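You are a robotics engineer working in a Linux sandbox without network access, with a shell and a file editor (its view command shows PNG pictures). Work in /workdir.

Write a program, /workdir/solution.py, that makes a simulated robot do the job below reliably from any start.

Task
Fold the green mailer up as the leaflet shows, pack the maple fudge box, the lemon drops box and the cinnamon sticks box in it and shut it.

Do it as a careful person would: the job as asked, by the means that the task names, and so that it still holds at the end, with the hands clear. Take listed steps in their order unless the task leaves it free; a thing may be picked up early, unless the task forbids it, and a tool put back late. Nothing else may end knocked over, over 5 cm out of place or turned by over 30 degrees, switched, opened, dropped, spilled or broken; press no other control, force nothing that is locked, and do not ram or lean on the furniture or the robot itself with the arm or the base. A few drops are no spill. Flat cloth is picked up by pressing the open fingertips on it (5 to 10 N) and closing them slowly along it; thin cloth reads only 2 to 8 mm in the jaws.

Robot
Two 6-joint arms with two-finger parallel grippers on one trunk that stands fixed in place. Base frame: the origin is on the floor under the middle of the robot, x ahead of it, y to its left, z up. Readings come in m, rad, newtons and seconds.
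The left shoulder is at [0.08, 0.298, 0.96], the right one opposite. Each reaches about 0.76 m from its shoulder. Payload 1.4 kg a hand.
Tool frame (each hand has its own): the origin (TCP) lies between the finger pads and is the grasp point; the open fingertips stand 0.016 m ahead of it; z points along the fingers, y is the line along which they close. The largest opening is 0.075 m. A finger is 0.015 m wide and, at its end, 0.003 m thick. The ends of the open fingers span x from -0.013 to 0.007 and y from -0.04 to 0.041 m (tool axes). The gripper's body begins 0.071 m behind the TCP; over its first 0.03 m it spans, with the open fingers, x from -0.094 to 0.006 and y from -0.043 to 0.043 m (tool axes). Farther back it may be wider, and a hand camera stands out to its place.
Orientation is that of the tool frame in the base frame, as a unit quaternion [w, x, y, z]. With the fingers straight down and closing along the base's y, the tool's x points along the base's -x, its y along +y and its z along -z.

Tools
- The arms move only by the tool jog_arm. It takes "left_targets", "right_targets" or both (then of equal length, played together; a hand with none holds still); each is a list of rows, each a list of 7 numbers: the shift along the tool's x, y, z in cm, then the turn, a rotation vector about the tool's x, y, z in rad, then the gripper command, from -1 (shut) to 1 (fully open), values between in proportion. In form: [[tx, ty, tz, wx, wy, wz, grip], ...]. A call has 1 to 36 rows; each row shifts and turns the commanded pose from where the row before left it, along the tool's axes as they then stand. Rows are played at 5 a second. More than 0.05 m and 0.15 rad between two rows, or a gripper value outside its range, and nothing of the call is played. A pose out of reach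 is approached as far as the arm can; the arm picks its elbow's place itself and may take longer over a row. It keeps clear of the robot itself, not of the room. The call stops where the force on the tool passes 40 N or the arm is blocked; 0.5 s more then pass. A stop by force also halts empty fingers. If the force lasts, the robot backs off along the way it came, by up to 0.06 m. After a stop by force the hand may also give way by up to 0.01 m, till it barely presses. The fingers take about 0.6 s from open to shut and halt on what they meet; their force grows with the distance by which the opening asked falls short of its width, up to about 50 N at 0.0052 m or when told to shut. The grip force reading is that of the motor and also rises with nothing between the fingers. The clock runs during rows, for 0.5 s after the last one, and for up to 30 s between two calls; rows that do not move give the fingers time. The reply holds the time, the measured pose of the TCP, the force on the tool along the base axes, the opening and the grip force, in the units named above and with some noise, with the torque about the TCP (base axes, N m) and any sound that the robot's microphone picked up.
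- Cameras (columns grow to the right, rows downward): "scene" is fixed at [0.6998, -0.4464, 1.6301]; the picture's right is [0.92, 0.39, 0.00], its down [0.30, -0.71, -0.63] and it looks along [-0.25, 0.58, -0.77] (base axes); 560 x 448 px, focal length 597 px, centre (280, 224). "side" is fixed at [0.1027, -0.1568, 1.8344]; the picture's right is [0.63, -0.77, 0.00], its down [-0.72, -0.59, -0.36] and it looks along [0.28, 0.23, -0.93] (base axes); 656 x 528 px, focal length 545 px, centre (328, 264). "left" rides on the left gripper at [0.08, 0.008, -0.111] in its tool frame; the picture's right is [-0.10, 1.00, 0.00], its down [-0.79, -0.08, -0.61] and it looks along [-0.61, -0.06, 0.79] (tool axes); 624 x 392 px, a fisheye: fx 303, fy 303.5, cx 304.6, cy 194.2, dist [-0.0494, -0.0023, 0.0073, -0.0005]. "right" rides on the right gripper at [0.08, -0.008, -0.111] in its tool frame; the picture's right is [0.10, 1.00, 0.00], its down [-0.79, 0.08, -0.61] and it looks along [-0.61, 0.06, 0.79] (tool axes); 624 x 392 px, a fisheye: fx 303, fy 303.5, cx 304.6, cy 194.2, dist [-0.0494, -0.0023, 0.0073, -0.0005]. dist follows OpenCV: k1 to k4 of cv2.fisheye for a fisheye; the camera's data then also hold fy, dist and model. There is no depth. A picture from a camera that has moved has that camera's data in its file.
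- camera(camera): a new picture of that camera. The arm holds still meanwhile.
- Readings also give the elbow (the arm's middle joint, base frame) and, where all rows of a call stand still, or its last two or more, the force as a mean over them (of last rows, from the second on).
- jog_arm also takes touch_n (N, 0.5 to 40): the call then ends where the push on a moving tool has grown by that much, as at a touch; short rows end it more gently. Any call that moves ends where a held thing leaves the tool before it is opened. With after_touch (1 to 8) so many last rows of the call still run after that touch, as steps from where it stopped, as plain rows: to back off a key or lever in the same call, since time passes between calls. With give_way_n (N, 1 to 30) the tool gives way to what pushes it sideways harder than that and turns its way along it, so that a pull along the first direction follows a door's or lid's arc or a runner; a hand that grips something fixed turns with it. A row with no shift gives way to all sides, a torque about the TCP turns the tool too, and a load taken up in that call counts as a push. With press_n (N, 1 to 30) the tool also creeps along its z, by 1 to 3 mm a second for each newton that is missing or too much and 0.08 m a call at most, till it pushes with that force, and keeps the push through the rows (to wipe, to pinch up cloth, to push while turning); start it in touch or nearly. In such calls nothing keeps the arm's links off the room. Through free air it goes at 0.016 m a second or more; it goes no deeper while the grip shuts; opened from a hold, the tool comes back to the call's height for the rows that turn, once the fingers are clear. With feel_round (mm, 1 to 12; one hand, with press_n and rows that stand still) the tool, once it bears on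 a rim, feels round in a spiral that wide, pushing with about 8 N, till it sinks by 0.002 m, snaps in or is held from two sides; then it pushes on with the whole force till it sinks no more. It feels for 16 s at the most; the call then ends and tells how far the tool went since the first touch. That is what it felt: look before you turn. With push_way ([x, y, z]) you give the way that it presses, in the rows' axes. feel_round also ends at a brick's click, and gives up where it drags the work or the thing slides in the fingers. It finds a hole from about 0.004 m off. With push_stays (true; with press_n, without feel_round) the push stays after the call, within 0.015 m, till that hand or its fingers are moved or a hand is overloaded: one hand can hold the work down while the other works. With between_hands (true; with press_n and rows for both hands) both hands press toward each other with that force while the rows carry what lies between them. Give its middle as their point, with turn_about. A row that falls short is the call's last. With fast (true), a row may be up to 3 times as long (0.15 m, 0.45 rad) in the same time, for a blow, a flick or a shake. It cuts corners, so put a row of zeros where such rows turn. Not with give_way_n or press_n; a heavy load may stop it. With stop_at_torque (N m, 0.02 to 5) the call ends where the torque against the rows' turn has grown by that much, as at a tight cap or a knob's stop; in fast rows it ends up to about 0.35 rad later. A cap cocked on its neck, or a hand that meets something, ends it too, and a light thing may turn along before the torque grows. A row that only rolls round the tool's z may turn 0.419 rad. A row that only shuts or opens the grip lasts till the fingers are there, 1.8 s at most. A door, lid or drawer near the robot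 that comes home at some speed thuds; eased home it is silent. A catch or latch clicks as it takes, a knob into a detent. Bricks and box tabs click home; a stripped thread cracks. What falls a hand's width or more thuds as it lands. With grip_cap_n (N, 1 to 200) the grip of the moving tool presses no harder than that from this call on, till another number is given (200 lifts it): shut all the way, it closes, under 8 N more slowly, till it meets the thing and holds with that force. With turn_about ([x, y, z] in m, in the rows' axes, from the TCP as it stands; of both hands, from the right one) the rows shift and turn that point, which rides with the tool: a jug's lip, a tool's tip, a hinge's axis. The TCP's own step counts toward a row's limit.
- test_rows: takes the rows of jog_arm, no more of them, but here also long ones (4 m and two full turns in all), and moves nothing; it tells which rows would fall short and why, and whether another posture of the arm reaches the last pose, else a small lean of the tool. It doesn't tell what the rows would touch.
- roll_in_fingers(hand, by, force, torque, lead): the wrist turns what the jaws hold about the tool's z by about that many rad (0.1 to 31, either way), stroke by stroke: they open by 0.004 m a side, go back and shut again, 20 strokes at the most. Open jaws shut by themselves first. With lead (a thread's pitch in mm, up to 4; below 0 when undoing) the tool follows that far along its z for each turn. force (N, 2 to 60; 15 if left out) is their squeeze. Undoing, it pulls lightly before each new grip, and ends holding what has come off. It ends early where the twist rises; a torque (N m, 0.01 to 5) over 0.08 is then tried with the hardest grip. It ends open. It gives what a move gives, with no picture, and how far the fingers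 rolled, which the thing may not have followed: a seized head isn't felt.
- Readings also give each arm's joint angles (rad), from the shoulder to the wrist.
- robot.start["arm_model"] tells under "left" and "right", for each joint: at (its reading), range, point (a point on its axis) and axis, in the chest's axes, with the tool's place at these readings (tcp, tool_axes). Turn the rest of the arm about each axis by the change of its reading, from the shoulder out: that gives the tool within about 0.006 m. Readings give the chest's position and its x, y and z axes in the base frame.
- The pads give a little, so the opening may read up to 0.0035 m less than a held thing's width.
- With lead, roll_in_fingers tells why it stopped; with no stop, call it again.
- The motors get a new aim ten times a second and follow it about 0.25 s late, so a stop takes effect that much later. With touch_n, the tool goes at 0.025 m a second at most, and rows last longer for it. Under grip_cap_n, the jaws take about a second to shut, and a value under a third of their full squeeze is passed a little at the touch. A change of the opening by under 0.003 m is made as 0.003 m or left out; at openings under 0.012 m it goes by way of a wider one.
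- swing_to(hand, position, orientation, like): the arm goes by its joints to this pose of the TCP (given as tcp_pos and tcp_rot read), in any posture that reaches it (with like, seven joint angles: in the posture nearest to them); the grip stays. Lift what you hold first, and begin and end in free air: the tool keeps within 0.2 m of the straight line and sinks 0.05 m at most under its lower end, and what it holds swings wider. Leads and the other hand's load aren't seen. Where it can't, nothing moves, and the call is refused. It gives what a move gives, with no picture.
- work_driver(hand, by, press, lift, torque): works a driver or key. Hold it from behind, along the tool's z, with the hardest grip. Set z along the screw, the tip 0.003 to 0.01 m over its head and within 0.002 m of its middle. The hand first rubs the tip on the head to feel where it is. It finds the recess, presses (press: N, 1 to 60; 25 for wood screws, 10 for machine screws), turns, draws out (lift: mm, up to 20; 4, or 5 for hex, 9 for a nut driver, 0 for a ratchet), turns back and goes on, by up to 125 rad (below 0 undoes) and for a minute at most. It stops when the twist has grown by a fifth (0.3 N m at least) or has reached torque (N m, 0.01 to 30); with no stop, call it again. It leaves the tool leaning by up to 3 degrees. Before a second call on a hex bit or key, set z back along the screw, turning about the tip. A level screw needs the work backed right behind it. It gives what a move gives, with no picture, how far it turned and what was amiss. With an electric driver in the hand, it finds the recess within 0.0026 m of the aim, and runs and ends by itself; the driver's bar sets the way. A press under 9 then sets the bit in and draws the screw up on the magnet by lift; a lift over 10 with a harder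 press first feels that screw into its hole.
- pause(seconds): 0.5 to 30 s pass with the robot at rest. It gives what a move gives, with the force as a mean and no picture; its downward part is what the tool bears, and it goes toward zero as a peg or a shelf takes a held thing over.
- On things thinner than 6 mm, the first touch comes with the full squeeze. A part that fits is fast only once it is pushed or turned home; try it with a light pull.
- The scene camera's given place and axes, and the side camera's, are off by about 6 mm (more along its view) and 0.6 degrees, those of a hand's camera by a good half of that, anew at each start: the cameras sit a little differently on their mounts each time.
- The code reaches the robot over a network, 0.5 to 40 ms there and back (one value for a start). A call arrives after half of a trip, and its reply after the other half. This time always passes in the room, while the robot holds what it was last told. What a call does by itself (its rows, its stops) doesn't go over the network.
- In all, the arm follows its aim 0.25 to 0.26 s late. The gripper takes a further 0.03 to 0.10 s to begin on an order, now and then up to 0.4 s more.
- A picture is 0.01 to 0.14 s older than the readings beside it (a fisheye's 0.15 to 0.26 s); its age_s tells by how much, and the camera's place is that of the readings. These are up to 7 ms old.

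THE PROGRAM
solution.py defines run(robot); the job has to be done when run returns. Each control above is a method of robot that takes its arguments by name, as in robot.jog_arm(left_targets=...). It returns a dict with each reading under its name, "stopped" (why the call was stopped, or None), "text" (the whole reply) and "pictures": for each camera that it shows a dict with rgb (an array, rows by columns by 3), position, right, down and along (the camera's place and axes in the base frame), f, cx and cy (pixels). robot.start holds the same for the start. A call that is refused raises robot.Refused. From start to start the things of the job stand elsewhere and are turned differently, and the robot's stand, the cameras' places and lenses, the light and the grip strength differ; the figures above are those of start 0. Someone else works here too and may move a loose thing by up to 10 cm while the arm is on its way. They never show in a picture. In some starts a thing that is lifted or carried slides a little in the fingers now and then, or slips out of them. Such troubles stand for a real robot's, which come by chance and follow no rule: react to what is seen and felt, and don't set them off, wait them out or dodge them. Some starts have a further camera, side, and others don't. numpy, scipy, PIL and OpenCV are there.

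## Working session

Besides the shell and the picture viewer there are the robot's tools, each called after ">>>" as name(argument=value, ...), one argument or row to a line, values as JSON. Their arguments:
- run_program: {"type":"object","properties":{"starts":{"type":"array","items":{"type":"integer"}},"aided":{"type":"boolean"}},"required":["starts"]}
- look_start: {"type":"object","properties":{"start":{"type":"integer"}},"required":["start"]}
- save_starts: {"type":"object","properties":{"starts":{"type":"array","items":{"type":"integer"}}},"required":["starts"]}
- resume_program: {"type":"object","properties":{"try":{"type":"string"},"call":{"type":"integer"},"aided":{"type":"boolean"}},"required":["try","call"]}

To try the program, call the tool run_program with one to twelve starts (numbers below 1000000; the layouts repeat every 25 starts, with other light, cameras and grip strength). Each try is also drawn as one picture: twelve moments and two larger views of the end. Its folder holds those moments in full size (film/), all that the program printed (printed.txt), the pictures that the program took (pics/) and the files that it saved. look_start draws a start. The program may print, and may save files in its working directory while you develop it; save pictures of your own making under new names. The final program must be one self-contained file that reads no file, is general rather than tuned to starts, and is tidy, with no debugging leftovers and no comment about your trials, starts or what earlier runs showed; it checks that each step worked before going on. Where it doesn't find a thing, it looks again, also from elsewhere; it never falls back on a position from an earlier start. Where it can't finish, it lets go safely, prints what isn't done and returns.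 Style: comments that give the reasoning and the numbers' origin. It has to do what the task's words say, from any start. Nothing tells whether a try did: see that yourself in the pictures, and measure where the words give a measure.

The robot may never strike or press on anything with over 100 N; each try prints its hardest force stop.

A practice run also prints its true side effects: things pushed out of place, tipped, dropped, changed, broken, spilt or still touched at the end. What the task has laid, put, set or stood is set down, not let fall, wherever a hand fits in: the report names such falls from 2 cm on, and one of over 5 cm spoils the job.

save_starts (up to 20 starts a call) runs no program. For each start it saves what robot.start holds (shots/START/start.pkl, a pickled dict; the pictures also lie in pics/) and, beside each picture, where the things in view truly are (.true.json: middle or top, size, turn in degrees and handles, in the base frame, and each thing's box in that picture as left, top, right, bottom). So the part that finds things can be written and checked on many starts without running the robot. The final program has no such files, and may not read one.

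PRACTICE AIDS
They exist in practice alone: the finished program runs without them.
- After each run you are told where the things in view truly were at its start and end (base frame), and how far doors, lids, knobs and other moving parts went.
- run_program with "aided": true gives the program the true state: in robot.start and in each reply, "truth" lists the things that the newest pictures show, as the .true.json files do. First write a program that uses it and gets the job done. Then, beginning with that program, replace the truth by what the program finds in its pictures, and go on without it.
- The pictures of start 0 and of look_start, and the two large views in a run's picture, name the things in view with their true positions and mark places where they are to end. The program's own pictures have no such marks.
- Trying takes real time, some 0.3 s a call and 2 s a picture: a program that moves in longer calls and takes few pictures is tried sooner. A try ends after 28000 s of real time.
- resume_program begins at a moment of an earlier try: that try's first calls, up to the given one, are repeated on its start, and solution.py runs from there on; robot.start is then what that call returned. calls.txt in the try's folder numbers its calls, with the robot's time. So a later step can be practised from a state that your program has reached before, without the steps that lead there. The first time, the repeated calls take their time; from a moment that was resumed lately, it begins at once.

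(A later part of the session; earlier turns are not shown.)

>>> run_program(
  starts=[100,101,102,103,104,105,106,107,108,109,110,111],
  aided=true,
)

```text
start 100: the program ran to its end; ended at 1544 s after 1126 calls; force stops 0; side effects: none; picture: runs/078_start100/film.png
truly, at the start (base frame, m): green mailer middle [0.325, 0.269, 0.751], turned -36.0 degrees; maple fudge box middle [0.546, -0.062, 0.774], turned -45.0 degrees; green mailer inside top [0.327, 0.272, 0.753], turned -36.0 degrees; lemon drops box middle [0.608, 0.0, 0.774], turned -45.0 degrees; cinnamon sticks box middle [0.67, 0.062, 0.774], turned -45.0 degrees; green mailer back wall middle [0.379, 0.343, 0.751], turned to -0.0 degrees (shut 90.0, open 0.0); green mailer right back ear middle [0.471, 0.274, 0.751], turned to 0.0 degrees (shut 90.0, open 0.0); green mailer left back ear middle [0.286, 0.41, 0.751], turned to 0.0 degrees (shut 90.0, open 0.0); green mailer lid middle [0.433, 0.416, 0.751], turned to -0.0 degrees (shut 90.0, open 0.0); green mailer right outer wall middle [0.429, 0.193, 0.751], turned to -0.0 degrees (shut 90.0, open 0.0); green mailer left outer wall middle [0.221, 0.345, 0.751], turned to -0.0 degrees (shut 90.0, open 0.0); green mailer front wall middle [0.271, 0.195, 0.751], turned to 0.0 degrees (shut 90.0, open 0.0); green mailer left lid wing middle [0.345, 0.48, 0.751], turned to 0.0 degrees (shut 90.0, open 0.0); green mailer right lid wing middle [0.52, 0.352, 0.751], turned to 0.0 degrees (shut 90.0, open 0.0); green mailer right wall top middle [0.461, 0.17, 0.751], turned to 0.0 degrees (shut 90.0, open 0.0); green mailer left wall top middle [0.19, 0.368, 0.751], turned to 0.0 degrees (shut 90.0, open 0.0)
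truly, at the end (base frame, m): green mailer middle [0.331, 0.209, 0.751], turned -89.0 degrees; green mailer inside top [0.335, 0.209, 0.753], turned -89.0 degrees; green mailer left wall top middle [0.33, 0.3, 0.823], turned to 82.6 degrees (shut 90.0, open 0.0); green mailer left front ear middle [0.298, 0.299, 0.786], turned to 89.5 degrees (shut 90.0, open 0.0); green mailer left outer wall middle [0.33, 0.303, 0.787], turned to 89.7 degrees (shut 90.0, open 0.0); green mailer left lid wing middle [0.332, 0.29, 0.794], turned to 92.2 degrees (shut 90.0, open 0.0); green mailer left inner wall middle [0.33, 0.296, 0.788], turned to 96.8 degrees (shut 90.0, open 0.0); green mailer lid middle [0.331, 0.209, 0.82], turned to 91.5 degrees (shut 90.0, open 0.0); green mailer front wall middle [0.274, 0.209, 0.787], turned to 89.4 degrees (shut 90.0, open 0.0); green mailer tuck flap middle [0.277, 0.209, 0.786], turned to 88.1 degrees (shut 90.0, open 0.0); green mailer back wall middle [0.387, 0.21, 0.787], turned to 90.9 degrees (shut 90.0, open 0.0)
truly, parts that move: green mailer back wall turns from 90 (shut) to 0 (open) degrees: -0 at the start, -0.3 to 94.9 on the way, 90.9 at the end; green mailer right back ear turns from 90 (shut) to 0 (open) degrees: 0 at the start, -76.4 to 160.3 on the way, 89.5 at the end; green mailer left back ear turns from 90 (shut) to 0 (open) degrees: 0 at the start, -76.4 to 147.2 on the way, 89.5 at the end; green mailer lid turns from 90 (shut) to 0 (open) degrees: -0 at the start, -67.2 to 91.5 on the way, 91.5 at the end; green mailer right outer wall turns from 90 (shut) to 0 (open) degrees: -0 at the start, -2.6 to 90.4 on the way, 89.7 at the end; green mailer left outer wall turns from 90 (shut) to 0 (open) degrees: -0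 at the start, -2.9 to 90.4 on the way, 89.7 at the end; green mailer front wall turns from 90 (shut) to 0 (open) degrees: 0 at the start, 0 to 160.5 on the way, 89.4 at the end; green mailer left lid wing turns from 90 (shut) to 0 (open) degrees: 0 at the start, 0 to 158.3 on the way, 92.2 at the end
The END
calls 1126 wall 2161 cpu 122

start 101: the program ran to its end; ended at 1797 s after 1343 calls; force stops 1, the hardest at 44 N; side effects: none; picture: runs/078_start101/film.png
truly, at the start (base frame, m): green mailer middle [0.329, 0.19, 0.751], turned -35.0 degrees; maple fudge box middle [0.546, -0.133, 0.774], turned -45.0 degrees; green mailer inside top [0.331, 0.193, 0.753], turned -35.0 degrees; lemon drops box middle [0.608, -0.071, 0.774], turned -45.0 degrees; cinnamon sticks box middle [0.67, -0.008, 0.774], turned -45.0 degrees; green mailer back wall middle [0.381, 0.266, 0.751], turned to -0.0 degrees (shut 90.0, open 0.0); green mailer left back ear middle [0.285, 0.33, 0.751], turned to 0.0 degrees (shut 90.0, open 0.0); green mailer right back ear middle [0.475, 0.199, 0.751], turned to 0.0 degrees (shut 90.0, open 0.0); green mailer front wall middle [0.277, 0.114, 0.751], turned to 0.0 degrees (shut 90.0, open 0.0); green mailer left outer wall middle [0.222, 0.263, 0.751], turned to -0.0 degrees (shut 90.0, open 0.0); green mailer right outer wall middle [0.435, 0.117, 0.751], turned to -0.0 degrees (shut 90.0, open 0.0); green mailer lid middle [0.432, 0.34, 0.751], turned to -0.0 degrees (shut 90.0, open 0.0); green mailer left wall top middle [0.19, 0.285, 0.751], turned to 0.0 degrees (shut 90.0, open 0.0); green mailer right wall top middle [0.467, 0.095, 0.751], turned to 0.0 degrees (shut 90.0, open 0.0); green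 mailer left front ear middle [0.182, 0.18, 0.751], turned to -0.0 degrees (shut 90.0, open 0.0); green mailer right front ear middle [0.372, 0.05, 0.751], turned to -0.0 degrees (shut 90.0, open 0.0)
truly, at the end (base frame, m): green mailer left wall top middle [0.33, 0.253, 0.823], turned to 80.4 degrees (shut 90.0, open 0.0); green mailer left front ear middle [0.298, 0.254, 0.786], turned to 89.5 degrees (shut 90.0, open 0.0); green mailer left outer wall middle [0.33, 0.256, 0.787], turned to 89.7 degrees (shut 90.0, open 0.0); green mailer left inner wall middle [0.33, 0.249, 0.789], turned to 98.9 degrees (shut 90.0, open 0.0); green mailer left lid wing middle [0.331, 0.24, 0.794], turned to 99.2 degrees (shut 90.0, open 0.0); green mailer lid middle [0.327, 0.162, 0.82], turned to 91.5 degrees (shut 90.0, open 0.0)
truly, parts that move: green mailer back wall turns from 90 (shut) to 0 (open) degrees: -0 at the start, -0.4 to 107.6 on the way, 91 at the end; green mailer left back ear turns from 90 (shut) to 0 (open) degrees: 0 at the start, -71.6 to 140.4 on the way, 89.5 at the end; green mailer right back ear turns from 90 (shut) to 0 (open) degrees: 0 at the start, -71.6 to 149.6 on the way, 89.5 at the end; green mailer front wall turns from 90 (shut) to 0 (open) degrees: 0 at the start, 0 to 161.1 on the way, 89.4 at the end; green mailer left outer wall turns from 90 (shut) to 0 (open) degrees: -0 at the start, -7.6 to 90.4 on the way, 89.7 at the end; green mailer right outer wall turns from 90 (shut) to 0 (open) degrees: -0 at the start, -3.4 to 90.4 on the way, 89.7 at the end; green mailer lid turns from 90 (shut) to 0 (open) degrees: -0 at the start, -68.4 to 91.5 on the way, 91.5 at the end; green mailer left wall top turns from 90 (shut) to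 0 (open) degrees: 0 at the start, -5.7 to 96.6 on the way, 80.4 at the end
While folding the front: the edge has slipped out of the pinch.
While folding the front: the edge has slipped out of the pinch.
While folding the front: the edge has slipped out of the pinch.
While folding the back: the edge has slipped out of the pinch.
While packing the maple fudge box: it is not where it was.
While packing the lemon drops box: it is not where it was.
The END
calls 1343 wall 2477 cpu 139

start 102: the program ran to its end; ended at 739 s after 465 calls; force stops 0; side effects: none; picture: runs/078_start102/film.png
truly, at the start (base frame, m): green mailer middle [0.242, 0.213, 0.751], turned -25.0 degrees; maple fudge box middle [0.44, -0.098, 0.774], turned -45.0 degrees; green mailer inside top [0.244, 0.216, 0.753], turned -25.0 degrees; lemon drops box middle [0.502, -0.035, 0.774], turned -45.0 degrees; cinnamon sticks box middle [0.564, 0.027, 0.774], turned -45.0 degrees; green mailer right back ear middle [0.385, 0.245, 0.751], turned to 0.0 degrees (shut 90.0, open 0.0); green mailer back wall middle [0.281, 0.296, 0.751], turned to -0.0 degrees (shut 90.0, open 0.0); green mailer right outer wall middle [0.359, 0.158, 0.751], turned to -0.0 degrees (shut 90.0, open 0.0); green mailer right wall top middle [0.394, 0.141, 0.751], turned to 0.0 degrees (shut 90.0, open 0.0); green mailer right lid wing middle [0.418, 0.331, 0.751], turned to 0.0 degrees (shut 90.0, open 0.0); green mailer lid middle [0.32, 0.378, 0.751], turned to -0.0 degrees (shut 90.0, open 0.0); green mailer right inner wall middle [0.429, 0.125, 0.751], turned to 0.0 degrees (shut 90.0, open 0.0); green mailer right front ear middle [0.308, 0.081, 0.751], turned to -0.0 degrees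 (shut 90.0, open 0.0); green mailer front wall middle [0.203, 0.13, 0.751], turned to 0.0 degrees (shut 90.0, open 0.0); green mailer left back ear middle [0.177, 0.344, 0.751], turned to 0.0 degrees (shut 90.0, open 0.0); green mailer left outer wall middle [0.125, 0.267, 0.751], turned to -0.0 degrees (shut 90.0, open 0.0)
truly, at the end (base frame, m): green mailer middle [0.343, 0.092, 0.767], turned -46.0 degrees; maple fudge box middle [0.44, -0.098, 0.774], turned -45.0 degrees; green mailer inside top [0.346, 0.095, 0.769], turned -46.0 degrees; lemon drops box middle [0.509, -0.032, 0.774], turned -52.0 degrees; cinnamon sticks box middle [0.564, 0.027, 0.774], turned -45.0 degrees; green mailer left inner wall middle [0.202, 0.238, 0.765], turned to 24.1 degrees (shut 90.0, open 0.0); mailer leaflet middle [0.553, 0.485, 0.883], turned -44.0 degrees; green mailer left lid wing middle [0.399, 0.296, 0.754], turned to 1.5 degrees (shut 90.0, open 0.0); green mailer left back ear middle [0.329, 0.238, 0.755], turned to 1.2 degrees (shut 90.0, open 0.0); green mailer left wall top middle [0.227, 0.212, 0.753], turned to 1.1 degrees (shut 90.0, open 0.0)
truly, parts that move: green mailer right back ear turns from 90 (shut) to 0 (open) degrees: 0 at the start, 0 to 0.7 on the way, 0.7 at the end; green mailer back wall turns from 90 (shut) to 0 (open) degrees: -0 at the start, -1.3 to 4.2 on the way, -0.2 at the end; green mailer right outer wall turns from 90 (shut) to 0 (open) degrees: -0 at the start, -0.2 to 2.7 on the way, 1.7 at the end; green mailer right wall top turns from 90 (shut) to 0 (open) degrees: 0 at the start, -1.5 to 4.6 on the way, 0.8 at the end; green mailer right lid wing turns from 90 (shut) to 0 (open) degrees: 0 at the start, 0 to 1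 on the way, 1 at the end; green mailer lid turns from 90 (shut) to 0 (open) degrees: -0 at the start, -0.1 to 0.2 on the way, 0.2 at the end; green mailer right inner wall turns from 90 (shut) to 0 (open) degrees: 0 at the start, -0.1 to 50.7 on the way, 25.5 at the end; green mailer right front ear turns from 90 (shut) to 0 (open) degrees: -0 at the start, -1.3 to 2.7 on the way, -0.8 at the end
While looking: the mailer is not to be recognised.
While looking: the mailer is not to be recognised.
While moving the mailer: the mailer is not to be recognised.
While looking: the mailer is not to be recognised.
While folding the back: the mailer is not to be recognised.
While looking: the mailer is not to be recognised.
FAILED the mailer is not to be recognised
calls 465 wall 1144 cpu 174

start 103: the program ran to its end; ended at 1626 s after 1170 calls; force stops 1, the hardest at 44 N; side effects: none; picture: runs/078_start103/film.png
truly, at the start (base frame, m): green mailer middle [0.318, 0.235, 0.751], turned -44.0 degrees; maple fudge box middle [0.511, -0.098, 0.774], turned -45.0 degrees; green mailer inside top [0.321, 0.238, 0.753], turned -44.0 degrees; lemon drops box middle [0.573, -0.035, 0.774], turned -45.0 degrees; cinnamon sticks box middle [0.635, 0.027, 0.774], turned -45.0 degrees; green mailer back wall middle [0.382, 0.301, 0.751], turned to -0.0 degrees (shut 90.0, open 0.0); green mailer left back ear middle [0.298, 0.38, 0.751], turned to 0.0 degrees (shut 90.0, open 0.0); green mailer left outer wall middle [0.225, 0.325, 0.751], turned to -0.0 degrees (shut 90.0, open 0.0); green mailer front wall middle [0.254, 0.169, 0.751], turned to 0.0 degrees (shut 90.0, open 0.0); green mailer right back ear middle [0.464, 0.22, 0.751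], turned to 0.0 degrees (shut 90.0, open 0.0); green mailer right outer wall middle [0.411, 0.145, 0.751], turned to -0.0 degrees (shut 90.0, open 0.0); green mailer lid middle [0.445, 0.366, 0.751], turned to -0.0 degrees (shut 90.0, open 0.0); green mailer left wall top middle [0.197, 0.352, 0.751], turned to 0.0 degrees (shut 90.0, open 0.0); green mailer left front ear middle [0.172, 0.25, 0.751], turned to -0.0 degrees (shut 90.0, open 0.0); green mailer left lid wing middle [0.367, 0.441, 0.751], turned to 0.0 degrees (shut 90.0, open 0.0); green mailer right front ear middle [0.338, 0.09, 0.751], turned to -0.0 degrees (shut 90.0, open 0.0)
truly, at the end (base frame, m): green mailer left wall top middle [0.342, 0.247, 0.823], turned to 80.6 degrees (shut 90.0, open 0.0); green mailer left front ear middle [0.311, 0.249, 0.786], turned to 89.5 degrees (shut 90.0, open 0.0); green mailer left outer wall middle [0.342, 0.25, 0.787], turned to 89.7 degrees (shut 90.0, open 0.0); green mailer left inner wall middle [0.342, 0.243, 0.789], turned to 98.8 degrees (shut 90.0, open 0.0); green mailer left lid wing middle [0.343, 0.237, 0.794], turned to 94.0 degrees (shut 90.0, open 0.0); green mailer lid middle [0.336, 0.157, 0.82], turned to 91.5 degrees (shut 90.0, open 0.0); green mailer front wall middle [0.279, 0.161, 0.787], turned to 89.4 degrees (shut 90.0, open 0.0); green mailer tuck flap middle [0.282, 0.161, 0.786], turned to 88.1 degrees (shut 90.0, open 0.0)
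truly, parts that move: green mailer back wall turns from 90 (shut) to 0 (open) degrees: -0 at the start, -0.1 to 99.1 on the way, 91 at the end; green mailer left back ear turns from 90 (shut) to 0 (open) degrees: 0 at the start, -68.5 to 144 on the way, 89.5 at the end; green mailer left outer wall turns from 90 (shut) to 0 (open) degrees: -0 at the start, -2.7 to 90.4 on the way, 89.7 at the end; green mailer front wall turns from 90 (shut) to 0 (open) degrees: 0 at the start, 0 to 160.2 on the way, 89.4 at the end; green mailer right back ear turns from 90 (shut) to 0 (open) degrees: 0 at the start, -68.5 to 146.6 on the way, 89.5 at the end; green mailer right outer wall turns from 90 (shut) to 0 (open) degrees: -0 at the start, -1.5 to 90.4 on the way, 89.7 at the end; green mailer lid turns from 90 (shut) to 0 (open) degrees: -0 at the start, -65.3 to 91.5 on the way, 91.5 at the end; green mailer left wall top turns from 90 (shut) to 0 (open) degrees: 0 at the start, -5.9 to 95.1 on the way, 80.6 at the end
The END
calls 1170 wall 2303 cpu 136

start 104: the program ran to its end; ended at 2416 s after 2010 calls; force stops 1, the hardest at 40 N; side effects: none; picture: runs/078_start104/film.png
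truly, at the start (base frame, m): green mailer middle [0.417, -0.141, 0.751], turned -80.0 degrees; maple fudge box middle [0.342, -0.53, 0.774], turned -90.0 degrees; green mailer inside top [0.421, -0.141, 0.753], turned -80.0 degrees; lemon drops box middle [0.43, -0.53, 0.774], turned -90.0 degrees; cinnamon sticks box middle [0.518, -0.53, 0.774], turned -90.0 degrees; green mailer left front ear middle [0.308, -0.043, 0.751], turned to -0.0 degrees (shut 90.0, open 0.0); green mailer left outer wall middle [0.395, -0.014, 0.751], turned to -0.0 degrees (shut 90.0, open 0.0); green mailer left wall top middle [0.388, 0.024, 0.751], turned to 0.0 degrees (shut 90.0, open 0.0); green mailer left inner wall middle [0.382, 0.062, 0.751], turned to 0.0 degrees (shut 90.0, open 0.0); green mailer front wall middle [0.327, -0.157, 0.751], turned to 0.0 degrees (shut 90.0, open 0.0); green mailer left back ear middle [0.487, -0.012, 0.751], turned to 0.0 degrees (shut 90.0, open 0.0); green mailer back wall middle [0.508, -0.126, 0.751], turned to -0.0 degrees (shut 90.0, open 0.0); green mailer right front ear middle [0.347, -0.27, 0.751], turned to -0.0 degrees (shut 90.0, open 0.0); green mailer right outer wall middle [0.439, -0.268, 0.751], turned to -0.0 degrees (shut 90.0, open 0.0); presents board middle [0.43, -0.53, 0.758], turned -90.0 degrees; green mailer left lid wing middle [0.578, -0.003, 0.751], turned to 0.0 degrees (shut 90.0, open 0.0)
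truly, at the end (base frame, m): green mailer middle [0.362, -0.044, 0.751], turned -108.0 degrees; maple fudge box middle [0.342, -0.53, 0.774], turned -90.0 degrees; green mailer inside top [0.365, -0.045, 0.753], turned -108.0 degrees; lemon drops box middle [0.43, -0.53, 0.774], turned -90.0 degrees; cinnamon sticks box middle [0.518, -0.53, 0.774], turned -90.0 degrees; blue gym shorts middle [0.47, 0.498, 0.785], its own corners (two of the hem, then the upper outer ends) [[0.501, 0.541, 0.755], [0.403, 0.521, 0.755], [0.404, 0.559, 0.774], [0.48, 0.608, 0.756]], the middle of its top edge [0.384, 0.496, 0.807], 21% lying open; presents board middle [0.43, -0.53, 0.758], turned -90.0 degrees; shallow washing basket middle [0.46, 0.49, 0.772], turned 0.0 degrees; green mailer right inner wall middle [0.298, -0.239, 0.758], turned to 11.6 degrees (shut 90.0, open 0.0); green mailer right lid wing middle [0.428, -0.179, 0.859], turned to -4.2 degrees (shut 90.0, open 0.0)
truly, parts that move: green mailer left front ear turns from 90 (shut) to 0 (open) degrees: -0 at the start, -66.7 to 145.4 on the way, 83.2 at the end; green mailer left outer wall turns from 90 (shut) to 0 (open) degrees: -0 at the start, -4.4 to 90.4 on the way, 51.5 at the end; green mailer left wall top turns from 90 (shut) to 0 (open) degrees: 0 at the start, -5.8 to 67.7 on the way, 35.1 at the end; green mailer left inner wall turns from 90 (shut) to 0 (open) degrees: 0 at the start, 0 to 122 on the way, 73 at the end; green mailer front wall turns from 90 (shut) to 0 (open) degrees: 0 at the start, 0 to 159.8 on the way, 84.6 at the end; green mailer left back ear turns from 90 (shut) to 0 (open) degrees: 0 at the start, -75.8 to 145.2 on the way, 84.3 at the end; green mailer back wall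 turns from 90 (shut) to 0 (open) degrees: -0 at the start, -0.5 to 92 on the way, 83.2 at the end; green mailer right front ear turns from 90 (shut) to 0 (open) degrees: -0 at the start, -66.7 to 5.9 on the way, -29.9 at the end
While folding the front: the edge has slipped out of the pinch.
While folding the front: the edge has slipped out of the pinch.
While folding the outer L: the inner wall has not gone home.
While folding the outer L: the inner wall has not gone home.
While folding the outer L: the inner wall has not gone home.
While folding the outer L: the inner wall has not gone home.
While folding the outer L: the inner wall has not gone home.
While folding the outer L: the inner wall has not gone home.
While folding the outer L: the inner wall has not gone home.
While folding the outer L: the inner wall has not gone home.
While folding the outer L: the inner wall has not gone home.
While folding the outer L: the inner wall has not gone home.
While folding the outer L: the inner wall has not gone home.
While folding the outer L: the inner wall has not gone home.
FAILED the outer L does not stay folded
calls 2010 wall 3321 cpu 135

start 105: the program ran to its end; ended at 1558 s after 1104 calls; force stops 0; side effects: none; picture: runs/078_start105/film.png
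truly, at the start (base frame, m): green mailer middle [0.312, 0.151, 0.751], turned -65.0 degrees; maple fudge box middle [0.51, -0.168, 0.774], turned -45.0 degrees; green mailer inside top [0.316, 0.152, 0.753], turned -65.0 degrees; lemon drops box middle [0.573, -0.106, 0.774], turned -45.0 degrees; cinnamon sticks box middle [0.635, -0.044, 0.774], turned -45.0 degrees; green mailer right inner wall middle [0.4, -0.036, 0.751], turned to 0.0 degrees (shut 90.0, open 0.0); green mailer right front ear middle [0.279, 0.008, 0.751], turned to -0.0 degrees (shut 90.0, open 0.0); green mailer right wall top middle [0.383, -0.001, 0.751], turned to 0.0 degrees (shut 90.0, open 0.0); green mailer front wall middle [0.229, 0.112, 0.751], turned to 0.0 degrees (shut 90.0, open 0.0); green mailer right outer wall middle [0.367, 0.034, 0.751], turned to -0.0 degrees (shut 90.0, open 0.0); green mailer left front ear middle [0.181, 0.216, 0.751], turned to -0.0 degrees (shut 90.0, open 0.0); green mailer left outer wall middle [0.257, 0.267, 0.751], turned to -0.0 degrees (shut 90.0, open 0.0); green mailer back wall middle [0.395, 0.19, 0.751], turned to -0.0 degrees (shut 90.0, open 0.0); green mailer right back ear middle [0.443, 0.085, 0.751], turned to 0.0 degrees (shut 90.0, open 0.0); green mailer left wall top middle [0.24, 0.303, 0.751], turned to 0.0 degrees (shut 90.0, open 0.0); presents board middle [0.573, -0.106, 0.758], turned -45.0 degrees
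truly, at the end (base frame, m): green mailer left wall top middle [0.342, 0.179, 0.823], turned to 80.1 degrees (shut 90.0, open 0.0)
truly, parts that move: green mailer right inner wall turns from 90 (shut) to 0 (open) degrees: 0 at the start, 0 to 109.4 on the way, 97.4 at the end; green mailer right front ear turns from 90 (shut) to 0 (open) degrees: -0 at the start, -71.4 to 154.5 on the way, 89.5 at the end; green mailer right wall top turns from 90 (shut) to 0 (open) degrees: 0 at the start, -5.8 to 98.1 on the way, 82 at the end; green mailer front wall turns from 90 (shut) to 0 (open) degrees: 0 at the start, 0 to 160.6 on the way, 89.4 at the end; green mailer right outer wall turns from 90 (shut) to 0 (open) degrees: -0 at the start, -3.1 to 90.4 on the way, 89.7 at the end; green mailer left front ear turns from 90 (shut) to 0 (open) degrees: -0 at the start, -71.4 to 147.1 on the way, 89.5 at the end; green mailer left outer wall turns from 90 (shut) to 0 (open) degrees: -0 at the start, -5.6 to 90.4 on the way, 89.7 at the end; green mailer back wall turns from 90 (shut) to 0 (open) degrees: -0 at the start, -0.2 to 93.2 on the way, 91.1 at the end
The END
calls 1104 wall 2191 cpu 140

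start 106: the program ran to its end; ended at 1598 s after 1185 calls; force stops 0; side effects: none; picture: runs/078_start106/film.png
truly, at the start (base frame, m): green mailer middle [0.353, 0.23, 0.751], turned -42.0 degrees; maple fudge box middle [0.581, -0.098, 0.774], turned -45.0 degrees; green mailer inside top [0.356, 0.233, 0.753], turned -42.0 degrees; lemon drops box middle [0.643, -0.035, 0.774], turned -45.0 degrees; cinnamon sticks box middle [0.706, 0.027, 0.774], turned -45.0 degrees; green mailer front wall middle [0.292, 0.162, 0.751], turned to 0.0 degrees (shut 90.0, open 0.0); green mailer left front ear middle [0.207, 0.241, 0.751], turned to -0.0 degrees (shut 90.0, open 0.0); green mailer left outer wall middle [0.258, 0.317, 0.751], turned to -0.0 degrees (shut 90.0, open 0.0); green mailer right front ear middle [0.378, 0.086, 0.751], turned to -0.0 degrees (shut 90.0, open 0.0); green mailer left wall top middle [0.229, 0.343, 0.751], turned to 0.0 degrees (shut 90.0, open 0.0); green mailer back wall middle [0.415, 0.298, 0.751], turned to -0.0 degrees (shut 90.0, open 0.0); green mailer right outer wall middle [0.449, 0.143, 0.751], turned to -0.0 degrees (shut 90.0, open 0.0); green mailer left back ear middle [0.329, 0.375, 0.751], turned to 0.0 degrees (shut 90.0, open 0.0); green mailer left inner wall middle [0.201, 0.369, 0.751], turned to 0.0 degrees (shut 90.0, open 0.0); green mailer right wall top middle [0.478, 0.117, 0.751], turned to 0.0 degrees (shut 90.0, open 0.0); green mailer right back ear middle [0.499, 0.22, 0.751], turned to 0.0 degrees (shut 90.0, open 0.0)
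truly, at the end (base frame, m): green mailer middle [0.313, 0.241, 0.751], turned -83.0 degrees; green mailer inside top [0.317, 0.241, 0.753], turned -83.0 degrees; green mailer left wall top middle [0.302, 0.33, 0.823], turned to 79.5 degrees (shut 90.0, open 0.0); green mailer left front ear middle [0.271, 0.326, 0.786], turned to 89.5 degrees (shut 90.0, open 0.0); green mailer left outer wall middle [0.302, 0.334, 0.787], turned to 89.7 degrees (shut 90.0, open 0.0); green mailer left lid wing middle [0.305, 0.321, 0.794], turned to 92.1 degrees (shut 90.0, open 0.0); green mailer left inner wall middle [0.303, 0.326, 0.789], turned to 99.8 degrees (shut 90.0, open 0.0); green mailer lid middle [0.314, 0.241, 0.82], turned to 91.5 degrees (shut 90.0, open 0.0); green mailer front wall middle [0.257, 0.234, 0.787], turned to 89.4 degrees (shut 90.0, open 0.0); green mailer back wall middle [0.369, 0.248, 0.787], turned to 90.9 degrees (shut 90.0, open 0.0)
truly, parts that move: green mailer front wall turns from 90 (shut) to 0 (open) degrees: 0 at the start, 0 to 161.1 on the way, 89.4 at the end; green mailer left front ear turns from 90 (shut) to 0 (open) degrees: -0 at the start, -72.1 to 148.6 on the way, 89.5 at the end; green mailer left outer wall turns from 90 (shut) to 0 (open) degrees: -0 at the start, -5.2 to 90.4 on the way, 89.7 at the end; green mailer right front ear turns from 90 (shut) to 0 (open) degrees: -0 at the start, -72.1 to 159.1 on the way, 89.5 at the end; green mailer left wall top turns from 90 (shut) to 0 (open) degrees: 0 at the start, -5.9 to 91.1 on the way, 79.5 at the end; green mailer back wall turns from 90 (shut) to 0 (open) degrees: -0 at the start, -0.1 to 98.6 on the way, 90.9 at the end; green mailer right outer wall turns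 from 90 (shut) to 0 (open) degrees: -0 at the start, -3.2 to 90.4 on the way, 89.7 at the end; green mailer left back ear turns from 90 (shut) to 0 (open) degrees: 0 at the start, -68.2 to 147.4 on the way, 89.5 at the end
While packing the cinnamon sticks box: it is not where it was.
The END
calls 1185 wall 2202 cpu 130

start 107: the program ran to its end; ended at 1777 s after 1270 calls; force stops 0; side effects: none; picture: runs/078_start107/film.png
truly, at the start (base frame, m): green mailer middle [0.385, 0.273, 0.751], turned -49.0 degrees; maple fudge box middle [0.581, -0.027, 0.774], turned -45.0 degrees; green mailer inside top [0.388, 0.276, 0.753], turned -49.0 degrees; lemon drops box middle [0.643, 0.035, 0.774], turned -45.0 degrees; cinnamon sticks box middle [0.706, 0.097, 0.774], turned -45.0 degrees; green mailer front wall middle [0.316, 0.213, 0.751], turned to 0.0 degrees (shut 90.0, open 0.0); green mailer left front ear middle [0.241, 0.3, 0.751], turned to -0.0 degrees (shut 90.0, open 0.0); green mailer right front ear middle [0.393, 0.127, 0.751], turned to -0.0 degrees (shut 90.0, open 0.0); green mailer left outer wall middle [0.3, 0.37, 0.751], turned to -0.0 degrees (shut 90.0, open 0.0); green mailer right outer wall middle [0.47, 0.176, 0.751], turned to -0.0 degrees (shut 90.0, open 0.0); green mailer back wall middle [0.454, 0.334, 0.751], turned to -0.0 degrees (shut 90.0, open 0.0); green mailer left wall top middle [0.275, 0.4, 0.751], turned to 0.0 degrees (shut 90.0, open 0.0); green mailer right wall top middle [0.496, 0.147, 0.751], turned to 0.0 degrees (shut 90.0, open 0.0); green mailer left back ear middle [0.378, 0.419, 0.751], turned to 0.0 degrees (shut 90.0, open 0.0); green mailer right back ear middle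 [0.529, 0.246, 0.751], turned to 0.0 degrees (shut 90.0, open 0.0); green mailer left inner wall middle [0.25, 0.428, 0.751], turned to 0.0 degrees (shut 90.0, open 0.0)
truly, at the end (base frame, m): green mailer inside top [0.339, 0.223, 0.753], turned -86.0 degrees; green mailer left wall top middle [0.328, 0.312, 0.823], turned to 80.6 degrees (shut 90.0, open 0.0); green mailer left front ear middle [0.297, 0.31, 0.786], turned to 89.5 degrees (shut 90.0, open 0.0); green mailer left outer wall middle [0.328, 0.316, 0.787], turned to 89.7 degrees (shut 90.0, open 0.0); green mailer left lid wing middle [0.331, 0.303, 0.794], turned to 92.2 degrees (shut 90.0, open 0.0); green mailer left inner wall middle [0.329, 0.309, 0.789], turned to 98.8 degrees (shut 90.0, open 0.0); green mailer lid middle [0.335, 0.223, 0.82], turned to 91.5 degrees (shut 90.0, open 0.0); green mailer front wall middle [0.278, 0.218, 0.787], turned to 89.4 degrees (shut 90.0, open 0.0); green mailer back wall middle [0.391, 0.227, 0.787], turned to 90.9 degrees (shut 90.0, open 0.0)
truly, parts that move: green mailer front wall turns from 90 (shut) to 0 (open) degrees: 0 at the start, 0 to 157.1 on the way, 89.4 at the end; green mailer left front ear turns from 90 (shut) to 0 (open) degrees: -0 at the start, -60.5 to 149 on the way, 89.5 at the end; green mailer right front ear turns from 90 (shut) to 0 (open) degrees: -0 at the start, -60.5 to 159 on the way, 89.5 at the end; green mailer left outer wall turns from 90 (shut) to 0 (open) degrees: -0 at the start, -4.3 to 90.4 on the way, 89.7 at the end; green mailer right outer wall turns from 90 (shut) to 0 (open) degrees: -0 at the start, -2.6 to 90.4 on the way, 89.7 at the end; green mailer back wall turns from 90 (shut) to 0 (open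) degrees: -0 at the start, -0.1 to 96.5 on the way, 90.9 at the end; green mailer left wall top turns from 90 (shut) to 0 (open) degrees: 0 at the start, -5.9 to 98 on the way, 80.6 at the end; green mailer right wall top turns from 90 (shut) to 0 (open) degrees: 0 at the start, -4.6 to 98 on the way, 79.8 at the end
While folding the inner R: the edge has slipped out of the pinch.
While packing the cinnamon sticks box: it is not where it was.
The END
calls 1270 wall 2380 cpu 145

start 108: the program ran to its end; ended at 1642 s after 1203 calls; force stops 0; side effects: none; picture: runs/078_start108/film.png
truly, at the start (base frame, m): green mailer middle [0.401, 0.186, 0.751], turned -44.0 degrees; maple fudge box middle [0.581, -0.098, 0.774], turned -45.0 degrees; green mailer inside top [0.404, 0.189, 0.753], turned -44.0 degrees; lemon drops box middle [0.643, -0.035, 0.774], turned -45.0 degrees; cinnamon sticks box middle [0.706, 0.027, 0.774], turned -45.0 degrees; green mailer left front ear middle [0.255, 0.2, 0.751], turned to -0.0 degrees (shut 90.0, open 0.0); green mailer front wall middle [0.338, 0.12, 0.751], turned to 0.0 degrees (shut 90.0, open 0.0); green mailer right front ear middle [0.422, 0.041, 0.751], turned to -0.0 degrees (shut 90.0, open 0.0); green mailer left outer wall middle [0.308, 0.275, 0.751], turned to -0.0 degrees (shut 90.0, open 0.0); green mailer left wall top middle [0.279, 0.302, 0.751], turned to 0.0 degrees (shut 90.0, open 0.0); green mailer left inner wall middle [0.252, 0.328, 0.751], turned to 0.0 degrees (shut 90.0, open 0.0); green mailer left back ear middle [0.38, 0.331, 0.751], turned to 0.0 degrees (shut 90.0, open 0.0); green mailer back wall middle [0.465, 0.253, 0.751], turned to -0.0 degrees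 (shut 90.0, open 0.0); green mailer right outer wall middle [0.495, 0.097, 0.751], turned to -0.0 degrees (shut 90.0, open 0.0); green mailer right wall top middle [0.523, 0.071, 0.751], turned to 0.0 degrees (shut 90.0, open 0.0); green mailer right inner wall middle [0.55, 0.044, 0.751], turned to 0.0 degrees (shut 90.0, open 0.0)
truly, at the end (base frame, m): green mailer middle [0.318, 0.237, 0.751], turned -84.0 degrees; green mailer inside top [0.322, 0.238, 0.753], turned -84.0 degrees; green mailer left wall top middle [0.309, 0.327, 0.823], turned to 81.5 degrees (shut 90.0, open 0.0); green mailer left front ear middle [0.278, 0.324, 0.786], turned to 89.5 degrees (shut 90.0, open 0.0); green mailer left outer wall middle [0.309, 0.33, 0.787], turned to 89.7 degrees (shut 90.0, open 0.0); green mailer left inner wall middle [0.31, 0.323, 0.789], turned to 97.8 degrees (shut 90.0, open 0.0); green mailer left lid wing middle [0.312, 0.316, 0.794], turned to 97.1 degrees (shut 90.0, open 0.0); green mailer lid middle [0.319, 0.237, 0.82], turned to 91.5 degrees (shut 90.0, open 0.0); green mailer front wall middle [0.262, 0.232, 0.787], turned to 89.4 degrees (shut 90.0, open 0.0); green mailer back wall middle [0.374, 0.243, 0.787], turned to 90.9 degrees (shut 90.0, open 0.0)
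truly, parts that move: green mailer left front ear turns from 90 (shut) to 0 (open) degrees: -0 at the start, -64.8 to 147.1 on the way, 89.5 at the end; green mailer front wall turns from 90 (shut) to 0 (open) degrees: 0 at the start, 0 to 159.1 on the way, 89.4 at the end; green mailer right front ear turns from 90 (shut) to 0 (open) degrees: -0 at the start, -64.8 to 158.1 on the way, 89.5 at the end; green mailer left outer wall turns from 90 (shut) to 0 (open) degrees: -0 at the start, -2.8 to 90.4 on the way, 89.7 at the end; green mailer left wall top turns from 90 (shut) to 0 (open) degrees: 0 at the start, -5.8 to 98.3 on the way, 81.5 at the end; green mailer left inner wall turns from 90 (shut) to 0 (open) degrees: 0 at the start, 0 to 111.4 on the way, 97.8 at the end; green mailer left back ear turns from 90 (shut) to 0 (open) degrees: 0 at the start, -74.5 to 144.5 on the way, 89.5 at the end; green mailer back wall turns from 90 (shut) to 0 (open) degrees: -0 at the start, -0.5 to 98.4 on the way, 90.9 at the end
The END
calls 1203 wall 2290 cpu 146

start 109: the program ran to its end; ended at 438 s after 256 calls; force stops 0; side effects: none; picture: runs/078_start109/film.png
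truly, at the start (base frame, m): green mailer middle [0.317, 0.04, 0.751], turned -82.0 degrees; maple fudge box middle [0.242, -0.38, 0.774], turned -90.0 degrees; green mailer inside top [0.321, 0.04, 0.753], turned -82.0 degrees; lemon drops box middle [0.33, -0.38, 0.774], turned -90.0 degrees; cinnamon sticks box middle [0.418, -0.38, 0.774], turned -90.0 degrees; green mailer front wall middle [0.226, 0.027, 0.751], turned to 0.0 degrees (shut 90.0, open 0.0); green mailer right front ear middle [0.244, -0.087, 0.751], turned to -0.0 degrees (shut 90.0, open 0.0); green mailer right outer wall middle [0.335, -0.088, 0.751], turned to -0.0 degrees (shut 90.0, open 0.0); green mailer right wall top middle [0.341, -0.126, 0.751], turned to 0.0 degrees (shut 90.0, open 0.0); green mailer back wall middle [0.409, 0.053, 0.751], turned to -0.0 degrees (shut 90.0, open 0.0); green mailer right back ear middle [0.423, -0.061, 0.751], turned to 0.0 degrees (shut 90.0, open 0.0); green mailer right inner wall middle [0.346, -0.164, 0.751], turned to 0.0 degrees (shut 90.0, open 0.0); presents board middle [0.33, -0.38, 0.758], turned -90.0 degrees; green mailer left front ear middle [0.211, 0.141, 0.751], turned to -0.0 degrees (shut 90.0, open 0.0); green mailer left outer wall middle [0.299, 0.168, 0.751], turned to -0.0 degrees (shut 90.0, open 0.0); green mailer left back ear middle [0.391, 0.167, 0.751], turned to 0.0 degrees (shut 90.0, open 0.0)
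truly, at the end (base frame, m): green mailer middle [0.317, 0.04, 0.752], turned -82.0 degrees; maple fudge box middle [0.242, -0.38, 0.774], turned -90.0 degrees; green mailer inside top [0.321, 0.04, 0.753], turned -82.0 degrees; lemon drops box middle [0.33, -0.38, 0.774], turned -90.0 degrees; cinnamon sticks box middle [0.418, -0.38, 0.774], turned -90.0 degrees; blue gym shorts middle [0.37, 0.648, 0.785], its own corners (two of the hem, then the upper outer ends) [[0.401, 0.691, 0.755], [0.303, 0.671, 0.755], [0.304, 0.709, 0.774], [0.38, 0.758, 0.756]], the middle of its top edge [0.284, 0.646, 0.807], 21% lying open; presents board middle [0.33, -0.38, 0.758], turned -90.0 degrees; shallow washing basket middle [0.36, 0.64, 0.772], turned 0.0 degrees; green mailer left inner wall middle [0.288, 0.244, 0.752], turned to -0.0 degrees (shut 90.0, open 0.0); green mailer left wall top middle [0.294, 0.206, 0.752], turned to -0.0 degrees (shut 90.0, open 0.0)
truly, parts that move: green mailer front wall turns from 90 (shut) to 0 (open) degrees: 0 at the start, 0 to 0 on the way, 0 at the end; green mailer right front ear turns from 90 (shut) to 0 (open) degrees: -0 at the start, -0 to -0 on the way, -0 at the end; green mailer right outer wall turns from 90 (shut) to 0 (open) degrees: -0 at the start, -0 to -0 on the way, -0 at the end; green mailer right wall top turns from 90 (shut) to 0 (open) degrees: 0 at the start, 0 to 0 on the way, 0 at the end; green mailer back wall turns from 90 (shut) to 0 (open) degrees: -0 at the start, -0 to -0 on the way, -0 at the end; green mailer right back ear turns from 90 (shut) to 0 (open) degrees: 0 at the start, 0 to 0 on the way, -0 at the end; green mailer right inner wall turns from 90 (shut) to 0 (open) degrees: 0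 at the start, 0 to 0 on the way, 0 at the end; green mailer left front ear turns from 90 (shut) to 0 (open) degrees: -0 at the start, -0 to -0 on the way, 0 at the end
While moving the mailer: the hand has not got hold of the mailer.
While moving the mailer: the hand has not got hold of the mailer.
While moving the mailer: the hand has not got hold of the mailer.
While moving the mailer: the hand has not got hold of the mailer.
While moving the mailer: the hand has not got hold of the mailer.
While moving the mailer: the hand has not got hold of the mailer.
While moving the mailer: the hand has not got hold of the mailer.
While moving the mailer: the hand has not got hold of the mailer.
While moving the mailer: the hand has not got hold of the mailer.
While moving the mailer: the hand has not got hold of the mailer.
While moving the mailer: the hand has not got hold of the mailer.
While moving the mailer: the hand has not got hold of the mailer.
While moving the mailer: the hand has not got hold of the mailer.
While moving the mailer: the hand has not got hold of the mailer.
While moving the mailer: the hand has not got hold of the mailer.
While moving the mailer: the hand has not got hold of the mailer.
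FAILED there is no place at which the front can be folded
calls 256 wall 657 cpu 177

start 110: the program ran to its end; ended at 1772 s after 1284 calls; force stops 1, the hardest at 40 N; side effects: none; picture: runs/078_start110/film.png
truly, at the start (base frame, m): green mailer middle [0.303, 0.209, 0.751], turned -48.0 degrees; maple fudge box middle [0.546, -0.133, 0.774], turned -45.0 degrees; green mailer inside top [0.306, 0.211, 0.753], turned -48.0 degrees; lemon drops box middle [0.608, -0.071, 0.774], turned -45.0 degrees; cinnamon sticks box middle [0.67, -0.009, 0.774], turned -45.0 degrees; green mailer back wall middle [0.372, 0.27, 0.751], turned to -0.0 degrees (shut 90.0, open 0.0); green mailer right outer wall middle [0.389, 0.113, 0.751], turned to -0.0 degrees (shut 90.0, open 0.0); green mailer right back ear middle [0.448, 0.184, 0.751], turned to 0.0 degrees (shut 90.0, open 0.0); green mailer front wall middle [0.235, 0.148, 0.751], turned to 0.0 degrees (shut 90.0, open 0.0); green mailer right front ear middle [0.313, 0.063, 0.751], turned to -0.0 degrees (shut 90.0, open 0.0); green mailer right wall top middle [0.415, 0.084, 0.751], turned to 0.0 degrees (shut 90.0, open 0.0); green mailer left back ear middle [0.294, 0.355, 0.751], turned to 0.0 degrees (shut 90.0, open 0.0); green mailer left outer wall middle [0.217, 0.305, 0.751], turned to -0.0 degrees (shut 90.0, open 0.0); green mailer lid middle [0.439, 0.331, 0.751], turned to -0.0 degrees (shut 90.0, open 0.0); green mailer left front ear middle [0.159, 0.234, 0.751], turned to -0.0 degrees (shut 90.0, open 0.0); green mailer right lid wing middle [0.511, 0.25, 0.751], turned to 0.0 degrees (shut 90.0, open 0.0)
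truly, at the end (base frame, m): green mailer left wall top middle [0.313, 0.258, 0.823], turned to 81.2 degrees (shut 90.0, open 0.0); green mailer left outer wall middle [0.313, 0.261, 0.787], turned to 89.7 degrees (shut 90.0, open 0.0); green mailer left inner wall middle [0.313, 0.254, 0.789], turned to 98.1 degrees (shut 90.0, open 0.0); green mailer left lid wing middle [0.315, 0.249, 0.794], turned to 92.2 degrees (shut 90.0, open 0.0); green mailer lid middle [0.315, 0.168, 0.82], turned to 91.5 degrees (shut 90.0, open 0.0); green mailer front wall middle [0.258, 0.166, 0.787], turned to 89.4 degrees (shut 90.0, open 0.0); green mailer tuck flap middle [0.261, 0.167, 0.786], turned to 88.1 degrees (shut 90.0, open 0.0)
truly, parts that move: green mailer back wall turns from 90 (shut) to 0 (open) degrees: -0 at the start, -0.9 to 92 on the way, 90.9 at the end; green mailer right outer wall turns from 90 (shut) to 0 (open) degrees: -0 at the start, -6.2 to 90.4 on the way, 89.7 at the end; green mailer right back ear turns from 90 (shut) to 0 (open) degrees: 0 at the start, -76.2 to 149.7 on the way, 89.5 at the end; green mailer front wall turns from 90 (shut) to 0 (open) degrees: 0 at the start, 0 to 161.1 on the way, 89.4 at the end; green mailer right front ear turns from 90 (shut) to 0 (open) degrees: -0 at the start, -71.9 to 155.3 on the way, 89.5 at the end; green mailer right wall top turns from 90 (shut) to 0 (open) degrees: 0 at the start, -5.8 to 98.2 on the way, 79.2 at the end; green mailer left back ear turns from 90 (shut) to 0 (open) degrees: 0 at the start, -76.2 to 147 on the way, 89.5 at the end; green mailer left outer wall turns from 90 (shut) to 0 (open) degrees: -0 at the start, -4.1 to 90.4 on the way, 89.7 at the end
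While folding the front: the edge has slipped out of the pinch.
While packing the lemon drops box: it is not where it was.
While packing the lemon drops box: a finger has come down on it.
The END
calls 1284 wall 2440 cpu 160

start 111: the program ran to its end; ended at 1687 s after 1215 calls; force stops 1, the hardest at 43 N; side effects: none; picture: runs/078_start111/film.png
truly, at the start (base frame, m): green mailer middle [0.431, -0.176, 0.751], turned -81.0 degrees; maple fudge box middle [0.342, -0.53, 0.774], turned -90.0 degrees; green mailer inside top [0.435, -0.175, 0.753], turned -81.0 degrees; lemon drops box middle [0.43, -0.53, 0.774], turned -90.0 degrees; cinnamon sticks box middle [0.518, -0.53, 0.774], turned -90.0 degrees; green mailer left front ear middle [0.323, -0.077, 0.751], turned to -0.0 degrees (shut 90.0, open 0.0); green mailer left wall top middle [0.404, -0.01, 0.751], turned to 0.0 degrees (shut 90.0, open 0.0); green mailer left inner wall middle [0.397, 0.028, 0.751], turned to 0.0 degrees (shut 90.0, open 0.0); green mailer left outer wall middle [0.41, -0.048, 0.751], turned to -0.0 degrees (shut 90.0, open 0.0); green mailer front wall middle [0.34, -0.19, 0.751], turned to 0.0 degrees (shut 90.0, open 0.0); green mailer left back ear middle [0.502, -0.047, 0.751], turned to 0.0 degrees (shut 90.0, open 0.0); presents board middle [0.43, -0.53, 0.758], turned -90.0 degrees; green mailer back wall middle [0.522, -0.161, 0.751], turned to -0.0 degrees (shut 90.0, open 0.0); green mailer right front ear middle [0.36, -0.304, 0.751], turned to -0.0 degrees (shut 90.0, open 0.0); green mailer left lid wing middle [0.593, -0.039, 0.751], turned to 0.0 degrees (shut 90.0, open 0.0); green mailer right outer wall middle [0.452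, -0.303, 0.751], turned to -0.0 degrees (shut 90.0, open 0.0)
truly, at the end (base frame, m): presents board middle [0.43, -0.53, 0.758], turned -90.0 degrees; blue gym shorts middle [0.47, 0.498, 0.785], its own corners (two of the hem, then the upper outer ends) [[0.501, 0.541, 0.755], [0.403, 0.521, 0.755], [0.404, 0.559, 0.774], [0.48, 0.608, 0.756]], the middle of its top edge [0.384, 0.496, 0.807], 21% lying open; green mailer right wall top middle [0.345, -0.198, 0.823], turned to 79.7 degrees (shut 90.0, open 0.0); shallow washing basket middle [0.46, 0.49, 0.772], turned 0.0 degrees; green mailer right outer wall middle [0.345, -0.202, 0.787], turned to 89.7 degrees (shut 90.0, open 0.0); green mailer right inner wall middle [0.345, -0.195, 0.789], turned to 99.6 degrees (shut 90.0, open 0.0); green mailer right lid wing middle [0.346, -0.187, 0.794], turned to 96.8 degrees (shut 90.0, open 0.0)
truly, parts that move: green mailer left front ear turns from 90 (shut) to 0 (open) degrees: -0 at the start, -57.3 to 145.7 on the way, 89.5 at the end; green mailer left wall top turns from 90 (shut) to 0 (open) degrees: 0 at the start, -5.8 to 97.5 on the way, 82.6 at the end; green mailer left inner wall turns from 90 (shut) to 0 (open) degrees: 0 at the start, 0 to 109.5 on the way, 96.8 at the end; green mailer left outer wall turns from 90 (shut) to 0 (open) degrees: -0 at the start, -2.2 to 90.4 on the way, 89.7 at the end; green mailer front wall turns from 90 (shut) to 0 (open) degrees: 0 at the start, 0 to 156.2 on the way, 89.4 at the end; green mailer left back ear turns from 90 (shut) to 0 (open) degrees: 0 at the start, -78 to 144.3 on the way, 89.5 at the end; green mailer back wall turns from 90 (shut) to 0 (open) degrees: -0 at the start, -0.2 to 94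 on the way, 90.9 at the end; green mailer right front ear turns from 90 (shut) to 0 (open) degrees: -0 at the start, -57.3 to 157.9 on the way, 89.5 at the end
While folding the front: the edge has slipped out of the pinch.
While folding the front: the edge has slipped out of the pinch.
The END
calls 1215 wall 2331 cpu 151
```

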